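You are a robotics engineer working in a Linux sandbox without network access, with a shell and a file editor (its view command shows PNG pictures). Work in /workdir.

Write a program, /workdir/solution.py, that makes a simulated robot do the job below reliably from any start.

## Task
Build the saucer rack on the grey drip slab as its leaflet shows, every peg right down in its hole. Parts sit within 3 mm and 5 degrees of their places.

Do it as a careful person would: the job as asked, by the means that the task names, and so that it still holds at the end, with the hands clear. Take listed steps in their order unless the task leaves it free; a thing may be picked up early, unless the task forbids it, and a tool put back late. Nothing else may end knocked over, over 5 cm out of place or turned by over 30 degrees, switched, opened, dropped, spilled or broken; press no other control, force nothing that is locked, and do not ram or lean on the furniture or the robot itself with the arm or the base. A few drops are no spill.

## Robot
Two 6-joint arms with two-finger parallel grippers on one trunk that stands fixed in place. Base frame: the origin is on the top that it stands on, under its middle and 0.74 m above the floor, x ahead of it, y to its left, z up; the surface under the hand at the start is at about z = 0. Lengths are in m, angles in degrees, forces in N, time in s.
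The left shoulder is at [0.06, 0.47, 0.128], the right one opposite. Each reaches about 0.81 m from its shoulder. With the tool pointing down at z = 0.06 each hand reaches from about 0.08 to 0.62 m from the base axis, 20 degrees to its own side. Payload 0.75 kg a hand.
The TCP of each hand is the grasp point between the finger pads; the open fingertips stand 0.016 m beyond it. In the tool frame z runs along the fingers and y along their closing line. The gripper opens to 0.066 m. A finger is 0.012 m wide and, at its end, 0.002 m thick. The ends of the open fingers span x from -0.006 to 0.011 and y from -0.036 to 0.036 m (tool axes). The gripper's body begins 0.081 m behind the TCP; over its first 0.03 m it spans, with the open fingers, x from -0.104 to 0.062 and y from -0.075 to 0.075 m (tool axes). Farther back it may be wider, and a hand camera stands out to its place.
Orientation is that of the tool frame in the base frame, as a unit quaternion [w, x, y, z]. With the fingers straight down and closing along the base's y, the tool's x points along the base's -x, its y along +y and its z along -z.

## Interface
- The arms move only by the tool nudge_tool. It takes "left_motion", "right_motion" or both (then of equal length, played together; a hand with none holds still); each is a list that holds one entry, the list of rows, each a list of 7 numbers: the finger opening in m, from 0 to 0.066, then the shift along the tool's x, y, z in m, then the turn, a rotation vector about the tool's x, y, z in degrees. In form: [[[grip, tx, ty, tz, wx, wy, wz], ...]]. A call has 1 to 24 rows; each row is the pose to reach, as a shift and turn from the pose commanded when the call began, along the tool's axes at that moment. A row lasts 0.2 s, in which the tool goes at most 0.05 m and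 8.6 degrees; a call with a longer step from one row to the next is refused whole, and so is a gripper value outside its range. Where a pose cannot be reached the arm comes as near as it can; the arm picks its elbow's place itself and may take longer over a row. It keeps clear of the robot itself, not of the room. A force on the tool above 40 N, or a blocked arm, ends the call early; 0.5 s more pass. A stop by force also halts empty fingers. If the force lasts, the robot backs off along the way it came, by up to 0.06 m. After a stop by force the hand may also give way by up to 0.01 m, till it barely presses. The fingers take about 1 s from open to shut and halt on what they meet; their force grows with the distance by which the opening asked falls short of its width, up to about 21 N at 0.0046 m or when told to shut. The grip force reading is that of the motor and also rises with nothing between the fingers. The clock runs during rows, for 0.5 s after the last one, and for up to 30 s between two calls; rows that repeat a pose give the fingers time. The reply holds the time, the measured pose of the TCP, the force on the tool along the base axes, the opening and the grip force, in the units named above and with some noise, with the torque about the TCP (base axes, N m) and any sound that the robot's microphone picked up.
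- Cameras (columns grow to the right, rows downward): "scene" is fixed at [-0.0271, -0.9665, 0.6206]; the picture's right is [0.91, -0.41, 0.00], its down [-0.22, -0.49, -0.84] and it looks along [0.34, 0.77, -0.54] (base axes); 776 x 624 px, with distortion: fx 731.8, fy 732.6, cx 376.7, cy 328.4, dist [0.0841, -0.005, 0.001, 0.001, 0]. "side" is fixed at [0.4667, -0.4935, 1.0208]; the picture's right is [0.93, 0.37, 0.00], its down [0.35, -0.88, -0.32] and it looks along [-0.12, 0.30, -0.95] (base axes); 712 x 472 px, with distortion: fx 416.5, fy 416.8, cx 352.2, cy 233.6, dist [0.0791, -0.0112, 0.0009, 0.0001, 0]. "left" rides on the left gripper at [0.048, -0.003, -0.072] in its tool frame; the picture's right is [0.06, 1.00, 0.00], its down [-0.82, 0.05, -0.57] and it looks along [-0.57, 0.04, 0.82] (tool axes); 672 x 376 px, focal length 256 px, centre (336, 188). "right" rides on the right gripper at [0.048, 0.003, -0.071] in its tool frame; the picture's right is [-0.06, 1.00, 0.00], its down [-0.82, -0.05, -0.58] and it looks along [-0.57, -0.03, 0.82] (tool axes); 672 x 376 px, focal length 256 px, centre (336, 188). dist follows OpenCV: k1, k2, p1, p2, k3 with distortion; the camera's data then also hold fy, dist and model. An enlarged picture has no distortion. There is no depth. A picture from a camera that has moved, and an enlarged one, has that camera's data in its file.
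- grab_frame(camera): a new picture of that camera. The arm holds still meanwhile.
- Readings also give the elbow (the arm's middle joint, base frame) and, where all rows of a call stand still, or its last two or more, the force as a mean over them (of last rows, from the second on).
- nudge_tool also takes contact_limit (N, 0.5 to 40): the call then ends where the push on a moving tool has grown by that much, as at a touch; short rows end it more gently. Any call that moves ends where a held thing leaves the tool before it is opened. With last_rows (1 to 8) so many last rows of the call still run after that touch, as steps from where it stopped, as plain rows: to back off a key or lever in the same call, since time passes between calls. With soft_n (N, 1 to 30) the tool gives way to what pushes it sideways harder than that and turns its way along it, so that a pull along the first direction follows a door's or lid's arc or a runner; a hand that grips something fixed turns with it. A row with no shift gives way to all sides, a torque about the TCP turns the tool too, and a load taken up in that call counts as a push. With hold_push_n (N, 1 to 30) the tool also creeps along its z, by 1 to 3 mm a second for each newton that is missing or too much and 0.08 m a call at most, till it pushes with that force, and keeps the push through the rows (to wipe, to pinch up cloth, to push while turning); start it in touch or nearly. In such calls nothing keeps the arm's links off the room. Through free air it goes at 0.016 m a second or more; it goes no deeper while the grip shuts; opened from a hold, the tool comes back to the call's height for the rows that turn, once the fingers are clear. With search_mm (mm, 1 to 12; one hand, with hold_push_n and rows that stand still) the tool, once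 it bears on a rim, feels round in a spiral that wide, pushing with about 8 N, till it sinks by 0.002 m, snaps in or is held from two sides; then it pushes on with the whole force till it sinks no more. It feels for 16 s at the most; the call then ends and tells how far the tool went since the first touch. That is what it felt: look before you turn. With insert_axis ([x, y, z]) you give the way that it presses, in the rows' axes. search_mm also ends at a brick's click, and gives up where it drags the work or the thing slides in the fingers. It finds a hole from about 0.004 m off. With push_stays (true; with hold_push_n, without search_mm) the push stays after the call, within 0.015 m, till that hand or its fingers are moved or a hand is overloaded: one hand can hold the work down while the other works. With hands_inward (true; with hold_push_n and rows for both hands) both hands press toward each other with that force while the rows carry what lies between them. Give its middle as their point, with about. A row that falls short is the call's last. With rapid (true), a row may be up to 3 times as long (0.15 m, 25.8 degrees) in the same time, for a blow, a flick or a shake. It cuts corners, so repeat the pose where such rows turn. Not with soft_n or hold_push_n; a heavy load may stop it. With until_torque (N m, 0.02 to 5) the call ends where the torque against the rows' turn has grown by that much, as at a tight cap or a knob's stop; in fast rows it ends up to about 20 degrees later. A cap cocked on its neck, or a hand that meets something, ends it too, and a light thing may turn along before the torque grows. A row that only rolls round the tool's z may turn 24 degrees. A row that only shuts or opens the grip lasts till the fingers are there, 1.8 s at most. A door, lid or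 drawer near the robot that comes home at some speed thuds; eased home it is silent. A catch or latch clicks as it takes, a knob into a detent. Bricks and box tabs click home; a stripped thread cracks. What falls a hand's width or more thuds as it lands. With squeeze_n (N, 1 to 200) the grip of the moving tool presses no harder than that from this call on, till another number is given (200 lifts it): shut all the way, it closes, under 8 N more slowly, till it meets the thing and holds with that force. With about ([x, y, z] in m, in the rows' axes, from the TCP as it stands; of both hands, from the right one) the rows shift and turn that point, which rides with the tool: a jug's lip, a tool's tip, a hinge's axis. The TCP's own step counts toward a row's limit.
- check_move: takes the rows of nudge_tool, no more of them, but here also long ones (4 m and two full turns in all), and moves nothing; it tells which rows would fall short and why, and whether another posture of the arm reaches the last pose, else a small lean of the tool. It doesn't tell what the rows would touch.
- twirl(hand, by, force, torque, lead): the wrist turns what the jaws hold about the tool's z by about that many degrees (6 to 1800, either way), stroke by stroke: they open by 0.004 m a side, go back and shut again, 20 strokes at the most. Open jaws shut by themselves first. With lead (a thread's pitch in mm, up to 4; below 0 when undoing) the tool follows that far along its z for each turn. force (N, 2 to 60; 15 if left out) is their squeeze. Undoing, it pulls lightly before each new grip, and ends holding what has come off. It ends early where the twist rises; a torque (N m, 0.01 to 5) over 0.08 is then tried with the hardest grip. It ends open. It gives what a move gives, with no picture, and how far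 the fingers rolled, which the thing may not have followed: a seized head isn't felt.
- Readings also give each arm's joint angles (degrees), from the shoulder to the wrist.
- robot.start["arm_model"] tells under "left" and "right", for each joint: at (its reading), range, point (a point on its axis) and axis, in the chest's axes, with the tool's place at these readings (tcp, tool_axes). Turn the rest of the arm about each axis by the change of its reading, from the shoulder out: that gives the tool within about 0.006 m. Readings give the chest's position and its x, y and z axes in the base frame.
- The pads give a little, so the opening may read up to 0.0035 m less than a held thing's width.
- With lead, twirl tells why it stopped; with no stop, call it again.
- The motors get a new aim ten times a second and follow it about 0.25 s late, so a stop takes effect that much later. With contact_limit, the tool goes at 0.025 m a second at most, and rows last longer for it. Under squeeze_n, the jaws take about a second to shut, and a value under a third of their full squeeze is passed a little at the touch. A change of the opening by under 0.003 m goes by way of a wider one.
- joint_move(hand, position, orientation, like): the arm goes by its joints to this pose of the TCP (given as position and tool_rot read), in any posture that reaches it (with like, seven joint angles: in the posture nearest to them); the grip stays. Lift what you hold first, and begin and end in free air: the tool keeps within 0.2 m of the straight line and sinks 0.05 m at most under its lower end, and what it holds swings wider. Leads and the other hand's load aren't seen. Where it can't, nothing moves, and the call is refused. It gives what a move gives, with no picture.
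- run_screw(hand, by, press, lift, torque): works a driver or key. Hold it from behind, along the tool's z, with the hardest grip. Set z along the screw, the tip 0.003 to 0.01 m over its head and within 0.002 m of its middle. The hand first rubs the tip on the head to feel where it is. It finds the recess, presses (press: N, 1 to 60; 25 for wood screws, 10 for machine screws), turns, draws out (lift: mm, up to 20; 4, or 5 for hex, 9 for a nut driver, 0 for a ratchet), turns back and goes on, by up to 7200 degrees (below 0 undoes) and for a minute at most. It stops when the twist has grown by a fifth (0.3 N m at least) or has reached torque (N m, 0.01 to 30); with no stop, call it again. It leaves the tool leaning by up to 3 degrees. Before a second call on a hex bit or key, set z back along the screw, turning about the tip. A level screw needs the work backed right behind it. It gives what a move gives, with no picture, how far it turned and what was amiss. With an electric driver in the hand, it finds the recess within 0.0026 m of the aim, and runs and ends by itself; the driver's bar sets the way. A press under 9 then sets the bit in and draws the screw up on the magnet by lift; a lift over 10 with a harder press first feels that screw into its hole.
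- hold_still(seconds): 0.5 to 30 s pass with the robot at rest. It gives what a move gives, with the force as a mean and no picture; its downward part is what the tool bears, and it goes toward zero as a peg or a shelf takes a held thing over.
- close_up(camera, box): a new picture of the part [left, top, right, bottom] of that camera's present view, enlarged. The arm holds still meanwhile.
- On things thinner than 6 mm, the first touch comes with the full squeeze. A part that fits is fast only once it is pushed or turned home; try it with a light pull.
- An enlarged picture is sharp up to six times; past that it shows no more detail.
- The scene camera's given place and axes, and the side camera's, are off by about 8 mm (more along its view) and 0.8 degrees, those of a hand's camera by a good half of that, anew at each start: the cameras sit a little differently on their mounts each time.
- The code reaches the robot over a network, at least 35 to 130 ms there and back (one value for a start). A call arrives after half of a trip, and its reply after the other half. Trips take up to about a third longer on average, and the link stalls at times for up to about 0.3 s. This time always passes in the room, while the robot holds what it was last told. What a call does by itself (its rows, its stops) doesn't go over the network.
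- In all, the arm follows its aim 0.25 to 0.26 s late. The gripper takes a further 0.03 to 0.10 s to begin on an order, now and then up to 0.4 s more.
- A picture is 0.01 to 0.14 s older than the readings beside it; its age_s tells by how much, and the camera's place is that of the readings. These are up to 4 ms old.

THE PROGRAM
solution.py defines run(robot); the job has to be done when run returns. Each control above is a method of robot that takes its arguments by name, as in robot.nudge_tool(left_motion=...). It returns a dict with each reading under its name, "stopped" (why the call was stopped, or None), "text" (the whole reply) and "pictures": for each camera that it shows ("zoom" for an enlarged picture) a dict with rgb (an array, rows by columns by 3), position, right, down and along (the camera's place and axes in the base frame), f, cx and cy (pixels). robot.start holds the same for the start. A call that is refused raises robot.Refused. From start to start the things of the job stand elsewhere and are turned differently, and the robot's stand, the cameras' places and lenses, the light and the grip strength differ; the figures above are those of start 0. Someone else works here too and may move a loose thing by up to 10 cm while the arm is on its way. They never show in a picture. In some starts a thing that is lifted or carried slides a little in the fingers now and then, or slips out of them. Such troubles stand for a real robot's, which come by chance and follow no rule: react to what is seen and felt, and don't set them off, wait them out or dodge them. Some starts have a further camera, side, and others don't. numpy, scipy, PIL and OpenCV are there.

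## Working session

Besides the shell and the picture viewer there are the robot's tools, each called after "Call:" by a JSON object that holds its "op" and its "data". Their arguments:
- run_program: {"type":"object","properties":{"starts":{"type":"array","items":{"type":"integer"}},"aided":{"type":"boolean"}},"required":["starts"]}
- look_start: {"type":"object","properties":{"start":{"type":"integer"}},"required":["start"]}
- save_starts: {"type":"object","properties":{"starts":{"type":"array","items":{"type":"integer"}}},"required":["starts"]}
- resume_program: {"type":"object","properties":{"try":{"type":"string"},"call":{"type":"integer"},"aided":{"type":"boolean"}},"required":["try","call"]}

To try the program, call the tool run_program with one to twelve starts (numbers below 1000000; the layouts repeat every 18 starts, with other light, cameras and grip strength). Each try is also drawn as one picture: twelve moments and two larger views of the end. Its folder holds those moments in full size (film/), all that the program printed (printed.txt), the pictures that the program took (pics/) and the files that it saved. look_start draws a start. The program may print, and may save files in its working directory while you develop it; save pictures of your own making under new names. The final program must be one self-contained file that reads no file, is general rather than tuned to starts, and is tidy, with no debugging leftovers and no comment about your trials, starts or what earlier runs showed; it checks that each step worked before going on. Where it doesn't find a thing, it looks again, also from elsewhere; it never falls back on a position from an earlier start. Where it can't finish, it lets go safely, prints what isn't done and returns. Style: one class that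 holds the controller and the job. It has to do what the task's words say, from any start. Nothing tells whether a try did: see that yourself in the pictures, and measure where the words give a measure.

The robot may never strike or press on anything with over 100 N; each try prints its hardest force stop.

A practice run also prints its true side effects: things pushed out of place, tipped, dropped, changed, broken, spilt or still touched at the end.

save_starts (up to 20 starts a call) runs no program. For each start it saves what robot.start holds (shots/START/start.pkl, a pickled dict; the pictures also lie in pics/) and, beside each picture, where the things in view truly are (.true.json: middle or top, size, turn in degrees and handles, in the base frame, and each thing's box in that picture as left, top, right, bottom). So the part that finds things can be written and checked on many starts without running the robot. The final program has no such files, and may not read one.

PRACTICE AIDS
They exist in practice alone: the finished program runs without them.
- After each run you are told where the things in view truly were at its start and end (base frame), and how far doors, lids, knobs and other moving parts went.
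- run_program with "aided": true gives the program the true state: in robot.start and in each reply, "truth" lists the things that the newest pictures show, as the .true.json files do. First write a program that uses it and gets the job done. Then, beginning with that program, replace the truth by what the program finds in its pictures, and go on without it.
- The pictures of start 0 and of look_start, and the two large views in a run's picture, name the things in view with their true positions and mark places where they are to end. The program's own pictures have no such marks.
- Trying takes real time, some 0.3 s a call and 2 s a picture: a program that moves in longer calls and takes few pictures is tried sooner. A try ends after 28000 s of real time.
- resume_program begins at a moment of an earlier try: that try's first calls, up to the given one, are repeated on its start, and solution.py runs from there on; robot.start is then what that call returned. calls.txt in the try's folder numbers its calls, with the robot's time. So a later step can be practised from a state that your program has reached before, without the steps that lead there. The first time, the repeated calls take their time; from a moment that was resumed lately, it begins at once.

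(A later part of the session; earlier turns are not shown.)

```bash
cd /workdir && cat src/b_class.py src/c_see.py
```

```text
# ---------------------------------------------------------------- the robot and the job

class RackBuilder:
    """Holds the arms, the estimate of the scene and the steps of the job."""

    def __init__(self, robot):
        self.robot = robot
        self.covariance = np.zeros((0, 0))
        self.frames, self.parts, self.cards = [], [], []
        self.slab = self.holder = None
        self.right, self.left = self.new_arm("right"), self.new_arm("left")

    # ------------------------------------------------------------ the estimate

    def new_slot(self, deviation):
        size = len(self.covariance)
        self.covariance = np.pad(self.covariance, (0, 6))
        self.covariance[size:, size:] = np.diag(deviation ** 2)
        return slice(size, size + 6)

    def new_frame(self, parent, local, deviation, **fields):
        """A frame of the estimate. Its pose is that of its parent, times link, times local."""
        frame = Record(slot=self.new_slot(deviation), parent=parent, link=np.eye(4), local=local, **fields)
        self.frames.append(frame)
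        return frame

    def new_part(self, kind, parent, local, deviation):
        part = self.new_frame(parent, local, deviation, kind=kind, fitted=False, lost=False, score=None)
        self.parts.append(part)
        return part

    def attach(self, frame, parent, local, deviation):
        """Gives a frame a new parent and forgets what was known about it."""
        frame.parent, frame.local = parent, local
        self.covariance[frame.slot] = self.covariance[:, frame.slot] = 0
        self.loosen(frame, deviation)

    def loosen(self, frame, deviation, centre=(0, 0, 0)):
        """Adds doubt about a frame's pose; its turns are about a centre in that frame."""
        spreads = adjoint(pose(centre)) * deviation
        self.covariance[frame.slot, frame.slot] += spreads @ spreads.T

    def where(self, frame):
        return np.eye(4) if frame is None else self.where(frame.parent) @ frame.link @ frame.local

    def twists(self, frame):
        """How a frame moves in the world (shift of the origin, turn) with each entry of the state."""
        if frame is None:
            return np.zeros((6, len(self.covariance)))
        result = self.twists(frame.parent)
        result[:, frame.slot] = adjoint(self.where(frame))
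        if frame in (self.right, self.left):
            _, axes, points = forward(frame, frame.joints + frame.offsets)
            result[:, frame.offset_slot] = (adjoint(frame.parent.local)
                                            @ np.c_[np.cross(points, axes), axes].T)
        return result

    def amend(self, step):
        for frame in self.frames:
            frame.local = frame.local @ from_step(step[frame.slot])
        for arm in (self.right, self.left):
            arm.offsets = arm.offsets + step[arm.offset_slot]
            arm.link = forward(arm, arm.joints + arm.offsets)[0]

    def set_joints(self, arm, joints):
        """Takes a joint reading. The arm's local pose is its play, which fades as the arm moves."""
        kept = np.exp(-np.linalg.norm(joints - arm.joints) / (40 * DEG))
        arm.local = from_step(kept * to_step(arm.local))
        self.covariance[arm.slot] *= kept
        self.covariance[:, arm.slot] *= kept
        self.loosen(arm, np.sqrt(1 - kept ** 2) * ARM_PLAY)
        arm.joints, arm.link = joints, forward(arm, joints + arm.offsets)[0]

    def new_arm(self, name):
        start = self.robot.start
        model = start["arm_model"][name]
        points = np.array(model["point"])
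        shoulder, upper = points[1] + start["chest position"], points[3] - points[1]
        crank = np.arctan2(upper @ np.cross(model["axis"][1], UP), upper[2]) - model["at"][1] * DEG
        base = self.new_frame(None, pose(shoulder), spread((3, 3, 2), 0.6))
        arm = self.new_frame(base, np.eye(4), ARM_PLAY, name=name, shoulder=shoulder, held=None, camera=None)
        arm.upper = np.linalg.norm(upper) * np.array([np.sin(crank), 0, np.cos(crank)])
        arm.fore, arm.hand = np.linalg.norm(points[5] - points[3]), np.linalg.norm(model["tcp"] - points[5])
        arm.limits = np.delete(model["range"], 2, 0) * DEG + [4 * DEG, -4 * DEG]
        arm.limits[4, 0] = 12 * DEG
        arm.offsets, arm.offset_slot = np.zeros(6), self.new_slot(np.array([1.5, 1.2, 1.2, 4, 4, 4]) * DEG)
        reading = pose(model["tcp"] + shoulder - points[1], nearest_rotation(np.transpose(model["tool_axes"])))
        arm.joints = backward(arm, shifted(reading, -shoulder))
        arm.link = forward(arm, arm.joints)[0]
        arm.given_mount = inverse(reading) @ camera_pose(start["pictures"][name])
        arm.gap, arm.grip = start[name + "_finger_gap"], OPEN
        arm.aim, arm.band = arm.joints.copy(), DEAD_BAND.copy()
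        arm.doubt = np.array([np.diag([band, 0.3 * band]) ** 2 for band in DEAD_BAND])
        return arm

    def tool_at(self, arm, joints):
        """The true tool pose at these joint readings."""
        return arm.parent.local @ forward(arm, joints + arm.offsets)[0] @ arm.local

    def joints_for(self, arm, tool):
        """The joint readings at which the tool truly has this pose, or None where it is out of reach."""
        joints = backward(arm, inverse(arm.parent.local) @ tool @ inverse(arm.local))
        if joints is None:
            return None
        joints = joints - arm.offsets
        usable = (joints > arm.limits[:, 0]).all() and (joints < arm.limits[:, 1]).all()
        return joints if usable and joints[2] > 24 * DEG else None

    # ------------------------------------------------------------ moving an arm

    def take_reading(self, arm, reply):
        w, x, y, z = reply[arm.name + "_tool_rot"]
        tool = pose(reply[arm.name + "_position"] - arm.shoulder, Rotation.from_quat([x, y, z, w]).as_matrix())
        self.set_joints(arm, backward(arm, tool))
        arm.gap = reply[arm.name + "_finger_gap"]

    def send(self, arm, aims, grips=None, **options):
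        """Plays one row for each aim of the joints. Raises RuntimeError if the call is cut short."""
        grips = [arm.grip] * len(aims) if grips is None else grips
        for first in range(0, len(aims), 24):
            origin, rows = inverse(forward(arm, arm.aim)[0]), []
            for aim, grip in zip(aims[first:first + 24], grips[first:first + 24]):
                step = to_step(origin @ forward(arm, aim)[0])
                rows.append([float(grip), *step[:3].tolist(), *(step[3:] / DEG).tolist()])
            reply = self.robot.nudge_tool(**{arm.name + "_motion": [rows]}, **options)
            arm.aim, arm.grip = aim, grip
            self.take_reading(arm, reply)
            if reply["stopped"] or "out of reach" in reply["text"]:
                arm.aim = arm.joints.copy()
                arm.doubt[:, 0, 0] = (1.5 * DEG) ** 2
                raise RuntimeError(f"the {arm.name} arm was stopped: {reply['stopped'] or 'out of reach'}")
        return reply

    def follow(self, arm, legs, speed=1.0, free=True):
        """Moves along legs of joint positions, with each joint's aim ahead by its band of friction."""
        def tool_of(joints):
            return forward(arm, joints)[0]

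        start = reached = arm.joints
        aims, way = [], np.zeros(6)
        for leg in legs:
            for point in paced([reached, *leg], tool_of, speed):
                moving = np.abs(point - reached) > 0.04 * DEG
                way, reached = np.where(moving, np.sign(point - reached), way), np.where(moving, point, reached)
                aims += [reached + way * arm.band] if aims else [start + way * arm.band, reached + way * arm.band]
        reply = self.send(arm, within_row_limits([arm.aim, *aims, aims[-1]], tool_of))
        change = 0.01 * np.linalg.norm(reached - start)
        arm.doubt += np.diag([change + 0.04 * DEG, 0.3 * change + 0.01 * DEG]) ** 2
        if free:
            self.learn_friction(arm, way, 0.1 * DEG + 0.15 * np.linalg.norm(aims[-1] - aims[-2]))
        return reply

    def learn_friction(self, arm, way, scatter):
        """Refines each joint's aim and band from how far it trails the aim after a free move."""
        arm.aim = arm.aim.copy()
        for joint in np.flatnonzero(way):
            slope, doubt = np.array([1.0, way[joint]]), arm.doubt[joint]
            gain = doubt @ slope / (slope @ doubt @ slope + scatter ** 2)
            surprise = arm.aim[joint] - arm.joints[joint] - way[joint] * arm.band[joint]
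            arm.aim[joint] -= gain[0] * surprise
            arm.band[joint] = max(arm.band[joint] + gain[1] * surprise, 0)
            arm.doubt[joint] = doubt - np.outer(gain, slope @ doubt)

    def straight(self, arm, start, goal):
        """The joint positions along a straight line of the tool, or None if one is out of reach."""
        distance, angle = apart(start, goal)
        count = 1 + int(distance / (8 * MM) + angle / (5 * DEG))
        path = [self.joints_for(arm, between(start, goal, (k + 1) / count)) for k in range(count)]
        return None if any(joints is None for joints in path) else path

    def go_straight(self, arm, goal, speed=0.5, free=True):
        path = self.straight(arm, self.where(arm), goal)
        if path is None:
            raise RuntimeError(f"the {arm.name} hand cannot reach its goal")
        return self.follow(arm, [path], speed, free)

    def set_grip(self, arm, opening):
        """Opens or shuts the fingers while the joints rest in the middle of their bands."""
        relax = within_row_limits([arm.aim, arm.joints], lambda joints: forward(arm, joints)[0])
        return self.send(arm, [*relax, *[arm.joints] * 3], [arm.grip] * len(relax) + [opening] * 3)
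    # ------------------------------------------------------------ seeing

    def calibrate_camera(self, arm):
        """Finds the camera's true place on the hand from the outlines of the open fingers."""
        picture = self.robot.grab_frame(camera=arm.name)["pictures"][arm.name]
        arm.white = table_white(picture["rgb"])
        mount, share = fit_mount(make_view(picture, arm.white), arm.given_mount, arm.gap)
        if share > 0.5:
            arm.camera = self.new_frame(arm, mount, spread(0.25, 0.2))
        return share > 0.5

    def take_view(self, arm, box=None):
        """A picture of the hand camera, or an enlarged part of it, with the arm's state at that time."""
        if box is None:
            picture = self.robot.grab_frame(camera=arm.name)["pictures"][arm.name]
        else:
            picture = self.robot.close_up(camera=arm.name, box=box)["pictures"]["zoom"]
        view = make_view(picture, arm.white)
        tool = camera_pose(picture) @ inverse(arm.given_mount)
        view.arm, view.joints = arm, backward(arm, shifted(tool, -arm.shoulder))
        view.covered = finger_mask(view, arm.camera.local, arm.gap)
        return view

    def camera_of(self, view):
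        return self.tool_at(view.arm, view.joints) @ view.arm.camera.local

    def in_sight(self, view, pixels):
        """Which pixels lie in the picture and clear of the fingers."""
        column, row = np.moveaxis(np.clip(np.rint(pixels), 0, view.size - 1).astype(int), -1, 0)
        return inside(view, pixels, 4) & ~view.covered[row, column]

    def edge_samples(self, view, part):
        """The samples of a part's edges that this view should show, in the part's frame."""
        camera = self.where(view.arm.camera)
        seen = inverse(camera) @ self.where(part)
        eye = inverse(seen)[:3, 3]
        nearest = np.linalg.norm(eye - np.clip(eye, *bounds(part.kind)))
        points, tangents, outward, kinds = outline(part.kind, eye, max(5 * nearest / view.focal, 0.5 * MM))
        local = apply(seen, points)
        pixels, normals = edge_normals(view, local, tangents @ seen[:3, :3].T, outward @ seen[:3, :3].T)
        keep = (local[:, 2] > 20 * MM) & self.in_sight(view, pixels)
        columns = [column[keep] for column in (points, tangents, outward, kinds)]
        if not keep.any():
            return columns
        depth, kinds = local[keep, 2:], kinds[keep]
        beside = [np.c_[(pixels + d * normals - view.centre)[keep] / view.focal, np.ones(keep.sum())] * depth
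                  for d in (-2.5, 4)]
        clear = np.ones(keep.sum(), bool)
        for other in self.parts:
            if not other.lost:
                back = inverse(self.where(other)) @ camera
                inner, outer = (rays @ back[:3, :3].T for rays in beside)
                if other is not part:
                    clear &= entry(other.kind, back[:3, 3], inner, 0.3 * MM) > 0.985
                hit = entry(other.kind, back[:3, 3], outer, 0.3 * MM, wood_only=True)
                clear &= np.where(kinds == HOLE, (hit > 0.985) | (other is part), np.isinf(hit))
        return [column[clear] for column in columns]

    def measure(self, view, part, samples, doubt):
        """Matches a part's edges with the picture.

        Returns the information and its pull on the part's pose, in the part's axes, and the
        offsets of the edges in pixels. doubt is the covariance of that pose seen from the camera.
        """
        points, tangents, outward, kinds = samples
        seen = inverse(self.where(view.arm.camera)) @ self.where(part)
        local = apply(seen, points)
        pixels, normals = edge_normals(view, local, tangents @ seen[:3, :3].T, outward @ seen[:3, :3].T)
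        slopes = pixel_slopes(view, local, normals) @ seen[:3, :3]
        slopes = np.c_[slopes, np.cross(points, slopes)]
        floor = np.maximum(2.0, 0.5 * MM * view.focal / local[:, 2])
        reach = np.clip(3 * np.sqrt(((slopes @ doubt) * slopes).sum(1) + 1e-12), floor, 12 * floor)
        offsets, strength = find_edges(view, pixels, normals, kinds, reach)
        offsets = offsets - EDGE_BIAS[kinds]
        weights = strength / (1 + (3 * offsets / reach) ** 2) / (0.25 * floor) ** 2
        slopes = np.c_[slopes, np.ones(len(slopes))]
        information, pull = (slopes.T * weights) @ slopes, (slopes.T * weights) @ offsets
        softening = np.linalg.inv(np.eye(7) + information * MODEL_ERROR ** 2)
        matched = (strength > 0) & (np.abs(offsets) < 0.75 * floor)
        return (softening @ information)[:6, :6], (softening @ pull)[:6], matched

    def absorb(self, view, parts=None):
        """Updates the estimate from a view, and scores how well each part matches it."""
        arm, present = view.arm, view.arm.joints
        self.set_joints(arm, view.joints)
        parts = [part for part in parts or self.parts if not part.lost]
        size = len(self.covariance)
        total, posterior = np.zeros(size), self.covariance
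        for round_, share in enumerate((1.0, 0.7, 0.4, 0.2, 0.1, 0.0, 0.0)):
            if round_ % 2 == 0:
                samples = [self.edge_samples(view, part) for part in parts]
            information, pull, camera = np.zeros((size, size)), np.zeros(size), self.twists(arm.camera)
            for part, own in zip(parts, samples):
                part.score = None
                if len(own[0]) >= 6:
                    slopes = adjoint(inverse(self.where(part))) @ (self.twists(part) - camera)
                    doubt = slopes @ (posterior + share ** 2 * self.covariance) @ slopes.T
                    weight, tug, matched = self.measure(view, part, own, doubt)
                    part.score = match_score(matched, own[3])
                    if round_ < 4 or matched.mean() > 0.3:
                        information += slopes.T @ weight @ slopes
                        pull += slopes.T @ tug
            posterior = np.linalg.solve(np.eye(size) + self.covariance @ information, self.covariance)
            step = posterior @ (pull + information @ total) - total
            self.amend(step)
            total += step
        self.covariance = (posterior + posterior.T) / 2
        if np.abs(view.joints - present).max() > 1 * DEG:
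            self.set_joints(arm, present)
```

```bash
cd /workdir && cat src/d_find.py src/e_plan.py
```

```text
    # ------------------------------------------------------------ finding the parts

    def colour_share(self, views, points, colour):
        """For each point, the share of the views with it in sight that show this colour there."""
        shown, seen = np.zeros(points.shape[:-1]), np.zeros(points.shape[:-1])
        for view in views:
            camera = self.camera_of(view)
            local, rays = apply(inverse(camera), points), points - camera[:3, 3]
            pixels = project(view, local)
            steep = -rays[..., 2] / np.linalg.norm(rays, axis=-1)
            weight = (self.in_sight(view, pixels) & (local[..., 2] > 0.03)) * np.clip(4 * steep - 2, 0, 1)
            shown += weight * sample(np.float32(colour_mask(view, colour)), pixels)
            seen += weight
        return shown / np.maximum(seen, 0.05)

    def find_slab(self, views):
        """The slab's pose, turned so that its pins are where the views show them, or None."""
        score, place = best_footprint(self.colour_share(views, CELLS + SLAB_TOP * UP, SLATE), "slab")
        patch = np.mgrid[-12:13, -12:13, 19:20].reshape(3, -1).T
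        pins = np.array([patch + (x, y, 0) for x, y, *_ in SHAPES["slab"].rods]) * MM
        choices = [place, place @ flat(0, 0, 0, np.pi)]
        wood = [self.colour_share(views, apply(choice, pins), WOOD).mean() for choice in choices]
        return choices[np.argmax(wood)] if score > 0.6 and max(wood) > max(0.02, 2 * min(wood)) else None

    def free_cells(self, height):
        """The cells of the map that no known part and no card takes up at this height."""
        free = np.ones(CELLS.shape[:2], bool)
        for part in self.parts:
            if not part.lost and part.parent is None and part.kind != "slab":
                free &= beyond_footprint(part.kind, apply(inverse(self.where(part)), CELLS)) > 4 * MM
        for card in self.cards:
            free &= ((CELLS + (0.01, 0, height)) @ card.planes[:, :3].T + card.planes[:, 3]).max(-1) > 0
        return free

    def find_flat(self, views, kind):
        """The pose of one more part of this kind that rests on the table, or None."""
        top, shares = bounds(kind)[1][2], []
        for height in (2 * MM, top - 2 * MM):
            share = self.colour_share(views, CELLS + height * UP, SHAPES[kind].edge)
            if kind == "holder":
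                share += 0.5 * self.colour_share(views, CELLS + height * UP, WOOD)
            shares.append(share * self.free_cells(height))
        score, place = best_footprint(np.minimum(*shares), kind)
        return place if score > 0.5 else None

    def find_pegs(self, views):
        """Adds a short or a tall peg for each hole of the holder that has none yet but shows one."""
        for x, y in HOLDER_HOLES:
            seat = flat(x, y, HOLDER_FLOOR)
            if not any(part.parent is self.holder and apart(part.local, seat)[0] < 0.01 for part in self.parts):
                axis = np.array([np.linspace(0.025, 0.06, 8), np.linspace(0.078, 0.1, 8)])[..., None] * UP
                lower, upper = self.colour_share(views, apply(self.where(self.holder) @ seat, axis), WOOD).mean(1)
                if lower > 0.6:
                    self.new_part("tall peg" if upper > 0.7 else "short peg", self.holder, seat, IN_HOLE)

    def find_cards(self, views):
        """Measures the leaflets that lean behind the parts, so that the hand keeps clear of them."""
        features = []
        for view in views:
            grey = np.clip(200 * view.channels[..., 2], 0, 255).astype(np.uint8)
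            keys, codes = cv2.SIFT_create(contrastThreshold=0.02).detectAndCompute(grey, np.uint8(~view.covered))
            if len(keys) > 2:
                camera = self.camera_of(view)
                rays = np.c_[(cv2.KeyPoint_convert(keys) - 0.25 - view.centre) / view.focal, np.ones(len(keys))]
                rays = rays / np.linalg.norm(rays, axis=1, keepdims=True) @ camera[:3, :3].T
                features.append(Record(codes=codes, rays=rays, eye=camera[:3, 3]))
        points = np.concatenate([triangulate(*pair) for pair in combinations(features, 2)])
        points = points[(points[:, 0] > 0.45) & (points[:, 0] < 0.8) & (points[:, 2] > 0.022)]
        points = points[np.argsort(points[:, 1])]
        groups = np.split(points, 1 + np.flatnonzero(np.diff(points[:, 1]) > 0.06))
        cards = [leaning_card(group) for group in groups if len(group) >= 12]
        self.cards = [solid(corners) for corners in cards if corners is not None]
        self.card_points = points
    # ------------------------------------------------------------ planning

    def room(self, without=None):
        """All that the hand must keep clear of, as one body."""
        own = [solid(prism(0.02, 0, 0, 0.35, 0.05))]
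        for arm in (self.right, self.left):
            x, y, _ = arm.shoulder
            own += [solid(prism(x, y, 0, 0.022, 0.09)), solid(prism(x, y, 0, 0.35, 0.06))]
        return joined([(np.eye(4), own + self.cards)]
                      + [(self.where(part), part_solids(part.kind)) for part in self.parts
                         if not (part is without or part.lost)])

    def hand_body(self, arm):
        """The hand and what it holds, as one body in the tool's frame."""
        load = [(arm.held.local, part_solids(arm.held.kind))] if arm.held else []
        return joined([(np.eye(4), hand_solids(round(arm.gap / MM))), *load])

    def leaning_into_reach(self, arm, tool):
        """The joints for a tool pose, with the tool leant outwards as little as it takes, or None."""
        outward = tool[:3, 3] - arm.shoulder
        axis = np.cross(outward, UP) / np.linalg.norm(outward[:2])
        for lean in np.arange(0, 40, 2) * DEG:
            joints = self.joints_for(arm, pose(tool[:3, 3], turn(lean * axis) @ tool[:3, :3]))
            if joints is not None:
                return joints
        return None

    def column(self, arm, tool, height):
        """Joint positions from a tool pose straight up to a height, or as far as the arm gets."""
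        rise, path = max(height - tool[2, 3], 0), []
        for step in np.linspace(0, rise, 1 + int(np.ceil(rise / 0.015))):
            joints = self.leaning_into_reach(arm, shifted(tool, step * UP))
            if joints is None:
                break
            path.append(joints)
        return path

    def crossings(self, arm, first, last):
        """Ways between two joint positions: the direct one, then ones drawn in towards the shoulder."""
        count = 2 + int(row_lengths([first, last], lambda joints: forward(arm, joints)[0])[0])
        middle = self.tool_at(arm, (first + last) / 2)
        outward = (middle[:3, 3] - arm.shoulder) * (1, 1, 0)
        detours = [self.leaning_into_reach(arm, shifted(middle, (radius / np.linalg.norm(outward) - 1) * outward
                                                        + 0.03 * UP)) for radius in (0.38, 0.28)]
        share = np.linspace(0, 1, 2 * count)[1:, None]
        for via in [(first + last) / 2, *detours]:
            if via is not None:
                yield first + share * (last - first) + 4 * share * (1 - share) * (via - (first + last) / 2)

    def travel(self, arm, goal):
        """Takes the tool up, across and down to a pose, clear of everything that is known."""
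        hand, room, start = self.hand_body(arm), self.room(arm.held), self.where(arm)
        ends = [(tool[:2, 3], min(clearance(hand, tool, room), 3 * MM) - MM) for tool in (start, goal)]

        def spare(path):
            worst = 0
            for tool in (self.tool_at(arm, joints) for joints in path):
                wanted = min(15 * MM, *(gap + 0.2 * np.linalg.norm(tool[:2, 3] - at) for at, gap in ends))
                worst = min(worst, clearance(hand, tool, room) - wanted)
            return worst

        best = (-6 * MM, None)
        for height in max(start[2, 3], goal[2, 3]) + np.arange(0, 0.2, 0.025):
            up, down = self.column(arm, start, height) or [arm.joints], self.column(arm, goal, height)
            if not down:
                break
            for across in self.crossings(arm, up[-1], down[-1]):
                legs = [leg for leg in (up[1:], list(across), down[-2::-1]) if leg]
                margin = spare(across)
                if margin > best[0]:
                    best = max(best, (min(margin, spare(up[1:] + down[1:])), legs), key=lambda pair: pair[0])
                if best[0] == 0:
                    return self.follow(arm, legs)
        if best[1] is None:
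            raise RuntimeError(f"the {arm.name} hand has no clear way")
        return self.follow(arm, best[1], 0.6)

    def best_turn(self, arm, kind, place, hold, room, facing=None):
        """Of the poses in which a part looks as it does at place, the one that suits a hold best.

        Returns its cost and that pose. The hand needs room there and on its way straight up.
        """
        options = []
        for twin in twins(kind, place):
            tool = twin @ hold
            joints = self.joints_for(arm, tool)
            if joints is not None and self.joints_for(arm, shifted(tool, 0.045 * UP)) is not None:
                aside = 0 if facing is None else abs(tool[:3, 1] @ facing)
                strain = max(0, 40 * DEG - joints[2]) + max(0, 30 * DEG - joints[4])
                options.append((0.15 * abs(joints[5]) + aside + 3 * strain + 5 * abs(tool[2, 1]), twin))
        hand, best = joined([(np.eye(4), hand_solids(round(opening(kind) / MM)))]), (np.inf, None)
        for cost, twin in sorted(options, key=lambda option: option[0]):
            if cost >= best[0]:
                break
            gap = np.inf
            for lift in (0, 0.015, 0.03, 0.045):
                gap = min(gap, clearance(hand, shifted(twin @ hold, lift * UP), room)) if gap > MM else gap
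            cost += 4 * max(0, 1 - gap / (6 * MM)) ** 2
            if gap > MM and cost < best[0]:
                best = cost, twin
        return best

    def plan(self, arm, part, goal, facing=None):
        """The cheapest way to grip a part so that it can be set down at goal: cost, hold and twin."""
        room, best = self.room(part), (np.inf, None, None)
        for cost, hold in holds(part.kind):
            if cost >= best[0]:
                break
            pick_cost, twin = self.best_turn(arm, part.kind, self.where(part), hold, room)
            if cost + pick_cost < best[0]:
                cost += pick_cost + self.best_turn(arm, part.kind, goal, hold, room, facing)[0]
                if cost < best[0]:
                    best = cost, hold, twin
        return best
```

```bash
cd /workdir && cat src/f_job.py dev/rec.py dev/full.py build.py dev/off.py
```

```text
    # ------------------------------------------------------------ picking and placing

    def look(self, arm, box=None):
        view = self.take_view(arm, box)
        self.absorb(view)
        return view

    def look_closely(self, arm, part):
        """Looks at a part, first in the whole picture and then enlarged."""
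        view = self.look(arm)
        points = self.edge_samples(view, part)[0]
        if len(points) >= 6:
            pixels = project(view, apply(inverse(self.where(arm.camera)) @ self.where(part), points))
            low, high = np.maximum(pixels.min(0) - 12, 0), np.minimum(pixels.max(0) + 12, view.size)
            if (high - low < 0.7 * view.size).all():
                self.look(arm, [int(value) for value in (*low, *high)])

    def settle(self, arm, goal, tolerance, point=(0, 0, 0)):
        """Goes to a pose and corrects until a point on the tool is sideways within a tolerance."""
        for speed in (0.3, 0.1, 0.1, 0.1):
            self.go_straight(arm, goal, speed)
            miss = apply(self.where(arm), point) - apply(goal, point)
            if np.linalg.norm(miss[..., :2], axis=-1).max() < tolerance and np.abs(miss[..., 2]).max() < 1.5 * MM:
                break

    def pick(self, arm, part, hold, twin):
        """Grips a part and lifts it clear."""
        in_part = inverse(self.where(part)) @ twin @ hold
        hover = max(bounds(part.kind)[1][2] - apply(hold, PAD)[2] + 0.02, 0.04)

        def above(height):
            return shifted(self.where(part) @ in_part, height * UP)

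        if arm.grip != opening(part.kind):
            self.set_grip(arm, opening(part.kind))
        self.travel(arm, above(hover))
        self.look(arm)
        if part.score is None or part.score < 0.4:
            part.lost = True
            raise RuntimeError(f"the {part.kind} is not where it was")
        self.go_straight(arm, above(hover - 0.012), 0.3)
        self.settle(arm, above(0), 1.2 * MM)
        self.set_grip(arm, 0.0)
        if not self.holds_it(arm, part):
            part.lost = True
            raise RuntimeError(f"the fingers missed the {part.kind}")
        in_hand = inverse(self.where(arm)) @ self.where(part) @ in_part @ inverse(hold)
        self.attach(part, arm, in_hand, np.zeros(6))
        self.loosen(part, IN_HAND, apply(inverse(in_hand), PAD))
        arm.held = part
        self.go_straight(arm, shifted(self.where(arm), 0.035 * UP), 0.25)

    def holds_it(self, arm, part):
        return -4.5 * MM < arm.gap - HANDLING[part.kind].width < 2 * MM

    def check_load(self, arm):
        """Measures how the held part sits in the fingers now."""
        part = arm.held
        self.loosen(part, SLIP, apply(inverse(part.local), PAD))
        self.look_closely(arm, part)

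    def place(self, arm, seat):
        """Sets the held part down on a seat, presses it home and lets go."""
        part, depth = arm.held, seat.depth
        self.check_load(arm)
        goal = self.where(seat.parent) @ seat.local
        twin = self.best_turn(arm, part.kind, goal, inverse(part.local), self.room(part), seat.facing)[1]
        if twin is None:
            raise RuntimeError(f"there is no room to set the {part.kind} down")
        local = seat.local @ inverse(goal) @ twin

        def above(height):
            return shifted(self.where(seat.parent) @ local, height * UP) @ inverse(part.local)

        def feet():
            return apply(part.local, [(x * MM, 0, 0) for x, _, _ in SHAPES[part.kind].holes] or [(0, 0, 0)])

        def height():
            return (apply(inverse(self.where(seat.parent) @ local) @ self.where(arm), feet()))[:, 2].max()

        self.travel(arm, above(depth + 0.03))
        self.check_load(arm)
        self.go_straight(arm, above(depth + 0.012), 0.3)
        self.look(arm)
        self.settle(arm, above(depth + 0.003), 0.6 * MM, feet())
        self.go_straight(arm, above(depth - 0.007), 0.1, free=False)
        if height() > depth - 0.003:
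            raise RuntimeError(f"the {part.kind} did not go in")
        self.go_straight(arm, above(-0.004), 0.2, free=False)
        if height() > 0.002:
            raise RuntimeError(f"the {part.kind} did not go right down")
        self.check_load(arm)
        self.set_grip(arm, opening(part.kind))
        self.attach(part, seat.parent, local, spread(1, 1) * (1, 1, 1, 1, 1, bool(SHAPES[part.kind].boxes)))
        arm.held, part.fitted = None, True
        self.go_straight(arm, shifted(self.where(arm), 0.045 * UP), 0.4)
        self.look(arm)

    # ------------------------------------------------------------ the job

    def view_from(self, arm, x, y, z, yaw, pitch):
        joints = self.leaning_into_reach(arm, pose((x, y, z), pointing_down(yaw * DEG, pitch * DEG)))
        self.follow(arm, [list(np.linspace(arm.joints, joints, 12)[1:])])
        if arm.camera is None:
            self.calibrate_camera(arm)
        return self.take_view(arm)

    def park(self, arm):
        goal = self.leaning_into_reach(arm, pose((0.3, 0.85 * arm.shoulder[1], 0.27), pointing_down(0)))
        self.follow(arm, [list(np.linspace(arm.joints, goal, 12)[1:])])

    def survey(self):
        if self.where(self.left)[1, 3] < 0.35:
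            self.park(self.left)
        views = [self.view_from(self.right, *spot) for spot in SURVEY]
        self.slab = self.new_part("slab", None, self.find_slab(views[:1]), ON_TABLE * (8, 8, 1, 1, 1, 3))
        for view in views:
            self.absorb(view)
        self.find_cards(views)
        for kind in ("holder", "rail", "rail", "cup", "bar", "bar"):
            self.new_part(kind, None, self.find_flat(views, kind), ON_TABLE)
        self.holder = self.parts[1]
        for view in views:
            self.absorb(view)
        self.find_pegs(views)
        for view in views:
            self.absorb(view)
        self.find_cards(views)

    def fit(self, kind, parent, local):
        arm = self.right
        facing = self.where(self.slab)[:3, 1] if "peg" in kind else None
        seat = Record(parent=parent, local=local, depth=HANDLING[kind].depth, facing=facing)
        loose = [part for part in self.parts if part.kind == kind and not part.fitted]
        plans = [(*self.plan(arm, part, self.where(parent) @ local, facing), part) for part in loose]
        _, hold, twin, part = min(plans, key=lambda plan: plan[0])
        self.pick(arm, part, hold, twin)
        self.place(arm, seat)
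        return part

    def run(self):
        self.survey()
        rails = [self.fit("rail", self.slab, flat(RAIL_X, y, SLAB_TOP)) for y in (RAIL_Y, -RAIL_Y)]
        for kind, holes in (("short peg", SHORT_HOLES), ("tall peg", TALL_HOLES)):
            for rail in rails:
                for x in holes:
                    self.fit(kind, rail, flat(x, 0))
        for x in TALL_HOLES:
            self.fit("bar", self.slab, flat(RAIL_X + x, 0, SLAB_TOP + SHOULDER, 90 * DEG))
        self.fit("cup", self.slab, flat(RING_X, 0, SLAB_TOP))
        self.park(self.right)
import pickle, time, traceback
np.set_printoptions(precision=2, suppress=True, linewidth=200)


class Recorder:
    def __init__(s, robot):
        s.r, s.start, s.log, s.Refused = robot, robot.start, [], robot.Refused
        s.t = 0.0

    def __getattr__(s, name):
        def call(**kw):
            reply = getattr(s.r, name)(**kw)
            r = dict(reply)
            r["pictures"] = {k: {**p, "rgb": cv2.imencode(".png", p["rgb"])[1]} for k, p in reply.get("pictures", {}).items()}
            s.log.append((name, kw, r))
            s.t = reply.get("time_s", s.t)
            return reply
        return call

    def dump(s, extra=None):
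        pickle.dump(dict(start=s.start, log=s.log, extra=extra), open("log.pkl", "wb"))
def install(b, R):
    """logs the steps of a try to trace.txt and draws overlays"""
    out = open("trace.txt", "w"); U = spread(1, 1); t0 = time.time()
    def say(*a):
        print(f"{R.t:6.1f} c{len(R.log):<4}", *a, file=out, flush=True)
    b.say = say
    def fmt(v): return "[" + " ".join(f"{x:.1f}" for x in np.ravel(v)) + "]"
    def wrap(name, before=None, after=None):
        f = getattr(b, name, None)
        if f is None: return
        def g(*a, **k):
            if before: before(*a, **k)
            try: r = f(*a, **k)
            except RuntimeError as e:
                say("  !!", name, e); raise
            if after: after(r, *a, **k)
            return r
        setattr(b, name, g)
    def moved(r, arm, goal, speed=0, free=True, **k):
        e = b.where(arm)[:3, 3] - goal[:3, 3]; rot = Rotation.from_matrix(b.where(arm)[:3, :3] @ goal[:3, :3].T).as_rotvec()
        say("    go" if free else "    PUSH", f"z{goal[2,3]*1e3:.0f}", "err", fmt(e / MM), fmt(rot / DEG), "F", fmt(r[arm.name + "_wrist_force"]), f"gap {arm.gap*1e3:.1f}")
    wrap("go_straight", after=moved)
    wrap("travel", after=lambda r, arm, goal, *a, **k: say("    travel", arm.name, fmt(goal[:3, 3] / MM), "err", fmt((b.where(arm) - goal)[:3, 3] / MM), f"gap {arm.gap*1e3:.1f}"))
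    wrap("set_grip", after=lambda r, arm, o: say("    grip", o, f"gap {arm.gap*1e3:.1f}", r[arm.name + "_finger_force"]))
    wrap("pick", before=lambda arm, part, hold, twin, *a, **k: say("PICK", arm.name, part.kind, fmt(b.where(part)[:3, 3] / MM), "pitch", round(np.arcsin(hold[0, 2]) / DEG), fmt(apply(hold, PAD) / MM), "yaw", round(heading(twin) / DEG), f"real {time.time()-t0:.0f}"))
    wrap("place", before=lambda arm, seat, *a, **k: say("PLACE", arm.name, fmt((b.where(seat.parent) @ seat.local)[:3, 3] / MM)))
    count = [0]; before = {}
    def pre(arm, box=None):
        before.clear(); before.update({id(p): inverse(b.where(arm)) @ b.where(p) for p in b.parts})
    def looked(view, arm, box=None):
        count[0] += 1; txt = []
        for k, p in enumerate(b.parts):
            if p.score is None or p.lost or id(p) not in before: continue
            d = to_step(inverse(before[id(p)]) @ inverse(b.where(arm)) @ b.where(p)) / U
            if p is arm.held: txt.insert(0, f"HELD {p.score:.2f} d{fmt(d)} sd{fmt(np.sqrt(np.diag(b.covariance)[p.slot]) / U)}")
            elif p.score < 0.55 or np.abs(d[:3]).max() > 1.0: txt.append(f"{p.kind}#{k} {p.score:.2f} d{fmt(d[:3])}")
        say(f"    look{count[0]}", "zoom" if box else "", "; ".join(txt))
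        rgb = cv2.imdecode(list(R.log[-1][2]["pictures"].values())[0]["rgb"], 1)
        im = cv2.resize(np.clip(rgb[..., ::-1] * (210 / arm.white.mean()), 0, 255).astype(np.uint8), None, fx=1.5, fy=1.5, interpolation=cv2.INTER_CUBIC)
        for p in b.parts:
            s = b.edge_samples(view, p) if not p.lost else [[]]
            if len(s[0]):
                px = project(view, apply(inverse(b.where(arm.camera)) @ b.where(p), s[0]))
                for q, ok in zip(px, b.measure(view, p, s, np.zeros((6, 6)))[2]):
                    cv2.circle(im, tuple(int(round(v)) for v in (q + 0.5) * 1.5 - 0.5), 1, (0, 255, 0) if ok else (0, 0, 255), -1)
        cv2.imwrite(f"look{count[0]:03d}.jpg", im)
    wrap("look", before=pre, after=looked)


def run(robot):
    R = Recorder(robot); b = RackBuilder(R); install(b, R)
    try:
        b.run()
    except Exception:
        b.say(traceback.format_exc()); print(traceback.format_exc()[-300:])
    for k, p in enumerate(b.parts):
        b.say("end", k, p.kind, p.fitted, (to_step(inverse(b.where(b.slab)) @ b.where(p)) / spread(1, 1)).round(1))
    b.say("offsets", b.right.offsets / DEG, "band", b.right.band / DEG)
    R.dump()
import glob,sys
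src=[open(f).read().rstrip('\n') for f in sorted(glob.glob('/workdir/src/*.py'))]
out=''
for s in src: out+=s+('\n\n' if False else '\n') if not out else ('\n' if s.startswith('    ') else '\n\n')+s+'\n'
open('/workdir/core.py','w').write(out)
for f in sys.argv[1:]: out+='\n\n'+open('/workdir/'+f).read()
open('/workdir/solution.py','w').write(out)
print(len(out.split('\n')),'lines')
import sys; sys.path.insert(0,'/workdir')
import pickle, numpy as np, cv2, time, json, glob
from core import *
np.set_printoptions(precision=2,suppress=True,linewidth=220)
def load(run):
    L=pickle.load(open(f'/workdir/runs/{run}/log.pkl','rb'))
    for n,kw,r in L['log']:
        for p in r.get('pictures',{}).values(): p['rgb']=cv2.imdecode(p['rgb'],1)
    return L
class Feed:
    """hands out recorded pictures"""
    def __init__(s,L): s.start=L['start']; s.pics=[r for n,kw,r in L['log'] if n in('grab_frame','close_up')]; s.k=0
    def grab_frame(s,**kw): s.k+=1; return s.pics[s.k-1]
    close_up=grab_frame
def truth(n):
    d={}
    for f in glob.glob(f'/workdir/shots/{n%18}/pics/*.true.json'):
        for t in json.load(open(f))['things']: d[t['name'],tuple(t['centre'])]=t
    return list(d.values())
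def overlay(b,view,rgb,scale=2):
    im=cv2.resize(rgb[...,::-1],None,fx=scale,fy=scale,interpolation=cv2.INTER_CUBIC)
    im=np.clip(im*(200/np.percentile(im,90)),0,255).astype(np.uint8)
    for p in b.parts:
        if p.lost: continue
        s=b.edge_samples(view,p)
        if not len(s[0]): continue
        px=project(view,apply(inverse(b.where(view.arm.camera))@b.where(p),s[0]))
        m=b.measure(view,p,s,np.zeros((6,6)))[2]
        for q,ok in zip(px,m): cv2.circle(im,tuple(int(round(v)) for v in (q+0.5)*scale-0.5),1,(0,255,0) if ok else (0,0,255),-1)
    return im
```

```bash
cd /workdir && sed -n 270,372p src/a_base.py
```

```text
def rod_outline(eye, rod, step):
    """Samples on the outline of an upright wooden rod with chamfered ends."""
    x, y, foot, top, radius, below, above = rod
    towards, pieces = eye[:2] - (x, y), []
    distance = np.linalg.norm(towards)
    if distance > 1.05 * radius:
        count = max(2, int((top - foot) / step))
        heights = foot + below + (np.arange(count) + 0.5) / count * (top - foot - below - above)
        for side in (-1, 1):
            angle = np.arctan2(towards[1], towards[0]) + side * np.arccos(radius / distance)
            out = np.array([np.cos(angle), np.sin(angle), 0.0])
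            pieces.append((np.array([x, y, 0]) + radius * out + heights[:, None] * UP,
                           np.tile(UP, (count, 1)), np.tile(out, (count, 1)), np.full(count, WOOD)))
    count = max(16, int(4 * np.pi * radius / step))
    for height, chamfer, way in ((foot, below, -1), (top, above, 1)):
        rims = [(radius, height - way * chamfer, (1, 0), (1, way)),
                (radius - chamfer, height, (1, way), (0, way))]
        for size, z, face_a, face_b in rims:
            points, tangents, out, kinds = circle(np.array([x, y, z]), size, count, WOOD)
            sight = np.c_[((eye - points) * out).sum(1), (eye - points)[:, 2]]
            keep = (sight @ face_a > 0) != (sight @ face_b > 0)
            out = out * (face_a[0] + face_b[0]) + (face_a[1] + face_b[1]) * UP
            pieces.append((points[keep], tangents[keep], out[keep], kinds[keep]))
    return pieces


def outline(kind, eye, step):
    """All edge samples of a part seen from eye, in the part's frame."""
    shape, pieces = SHAPES[kind], []
    for low, high in shape.boxes:
        pieces += box_outline(eye, np.array(low) * MM, np.array(high) * MM, shape.edge, 1.5 * step)
    for rod in shape.rods:
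        pieces += rod_outline(eye, np.array(rod) * MM, step)
    for x, z, radius in shape.holes:
        if eye[2] > z * MM + 0.3 * np.hypot(eye[0] - x * MM, eye[1]):
            count = int(np.clip(8 * radius * MM / step, 8, 24))
            pieces.append(circle(np.array([x, 0, z]) * MM, radius * MM, count, HOLE))
    return [np.concatenate(column) for column in zip(*pieces)]


def entry(kind, eye, rays, shrink, wood_only=False):
    """For each ray eye + t * ray, the t at which it enters the part, or infinity."""
    shape, first = SHAPES[kind], np.full(len(rays), np.inf)
    rays = np.where(np.abs(rays) < 1e-9, 1e-9, rays)
    for low, high in shape.boxes if shape.edge == WOOD or not wood_only else []:
        a, b = (np.array(low) * MM + shrink - eye) / rays, (np.array(high) * MM - shrink - eye) / rays
        near, far = np.minimum(a, b).max(1), np.maximum(a, b).min(1)
        first = np.where((near < far) & (far > 0), np.minimum(first, near), first)
    for rod in shape.rods:
        x, y, foot, top, radius, below, above = np.array(rod) * MM
        offset = eye[:2] - (x, y)
        a, b = (rays[:, :2] ** 2).sum(1), rays[:, :2] @ offset
        square = b * b - a * (offset @ offset - (radius - shrink) ** 2)
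        root = np.sqrt(np.maximum(square, 0))
        low = (foot + (max(shrink, below) if below else 0) - eye[2]) / rays[:, 2]
        high = (top - max(shrink, above) - eye[2]) / rays[:, 2]
        near = np.maximum((-b - root) / a, np.minimum(low, high))
        far = np.minimum((-b + root) / a, np.maximum(low, high))
        first = np.where((square > 0) & (near < far) & (far > 0), np.minimum(first, near), first)
    return first


def finger_points(points, gap, side):
    return (np.array(points) * MM + [0, gap / 2, 0]) * [1, side, 1]


# ---------------------------------------------------------------- pictures

def table_white(rgb):
    """The colour of the white table top, taken from the bright quarter of a picture."""
    pixels = rgb.reshape(-1, 3)[::5].astype(float)
    brightness = pixels.sum(1)
    return np.median(pixels[brightness >= np.percentile(brightness, 75)], 0)


def camera_pose(picture):
    axes = np.array([picture["right"], picture["down"], picture["along"]]).T
    return pose(picture["position"], nearest_rotation(axes))


def make_view(picture, white):
    """A picture as three channels: warmth (red less blue), greenness and brightness."""
    rgb = cv2.GaussianBlur(picture["rgb"].astype(np.float32), (0, 0), 0.7) / np.float32(white)
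    channels = np.dstack([rgb[..., 0] - rgb[..., 2], rgb[..., 1] - rgb[..., 0], rgb.mean(2)])
    return Record(channels=channels, focal=picture["f"], size=np.array(rgb.shape[1::-1]),
                  centre=np.array([picture["cx"], picture["cy"]]) - 0.5)


def colour_mask(view, colour):
    """Where a view shows wood, the slab's grey or the holder's teal."""
    warm, green, light = np.moveaxis(view.channels, 2, 0)
    if colour == WOOD:
        return (warm > np.clip(light - 0.2, 0.06, 0.25) * light) & (green + 0.85 * warm > -0.01)
    if colour == SLATE:
        return (warm < -0.07 * light) & (warm > -0.35 * light) & (light > 0.27) & (green < 0.06)
    return (green > 0.12 * light) & (warm < 0.1 * light) & (-warm < 1.4 * green)


def project(view, points):
    return view.centre + view.focal * points[..., :2] / np.maximum(points[..., 2:], MM)
```

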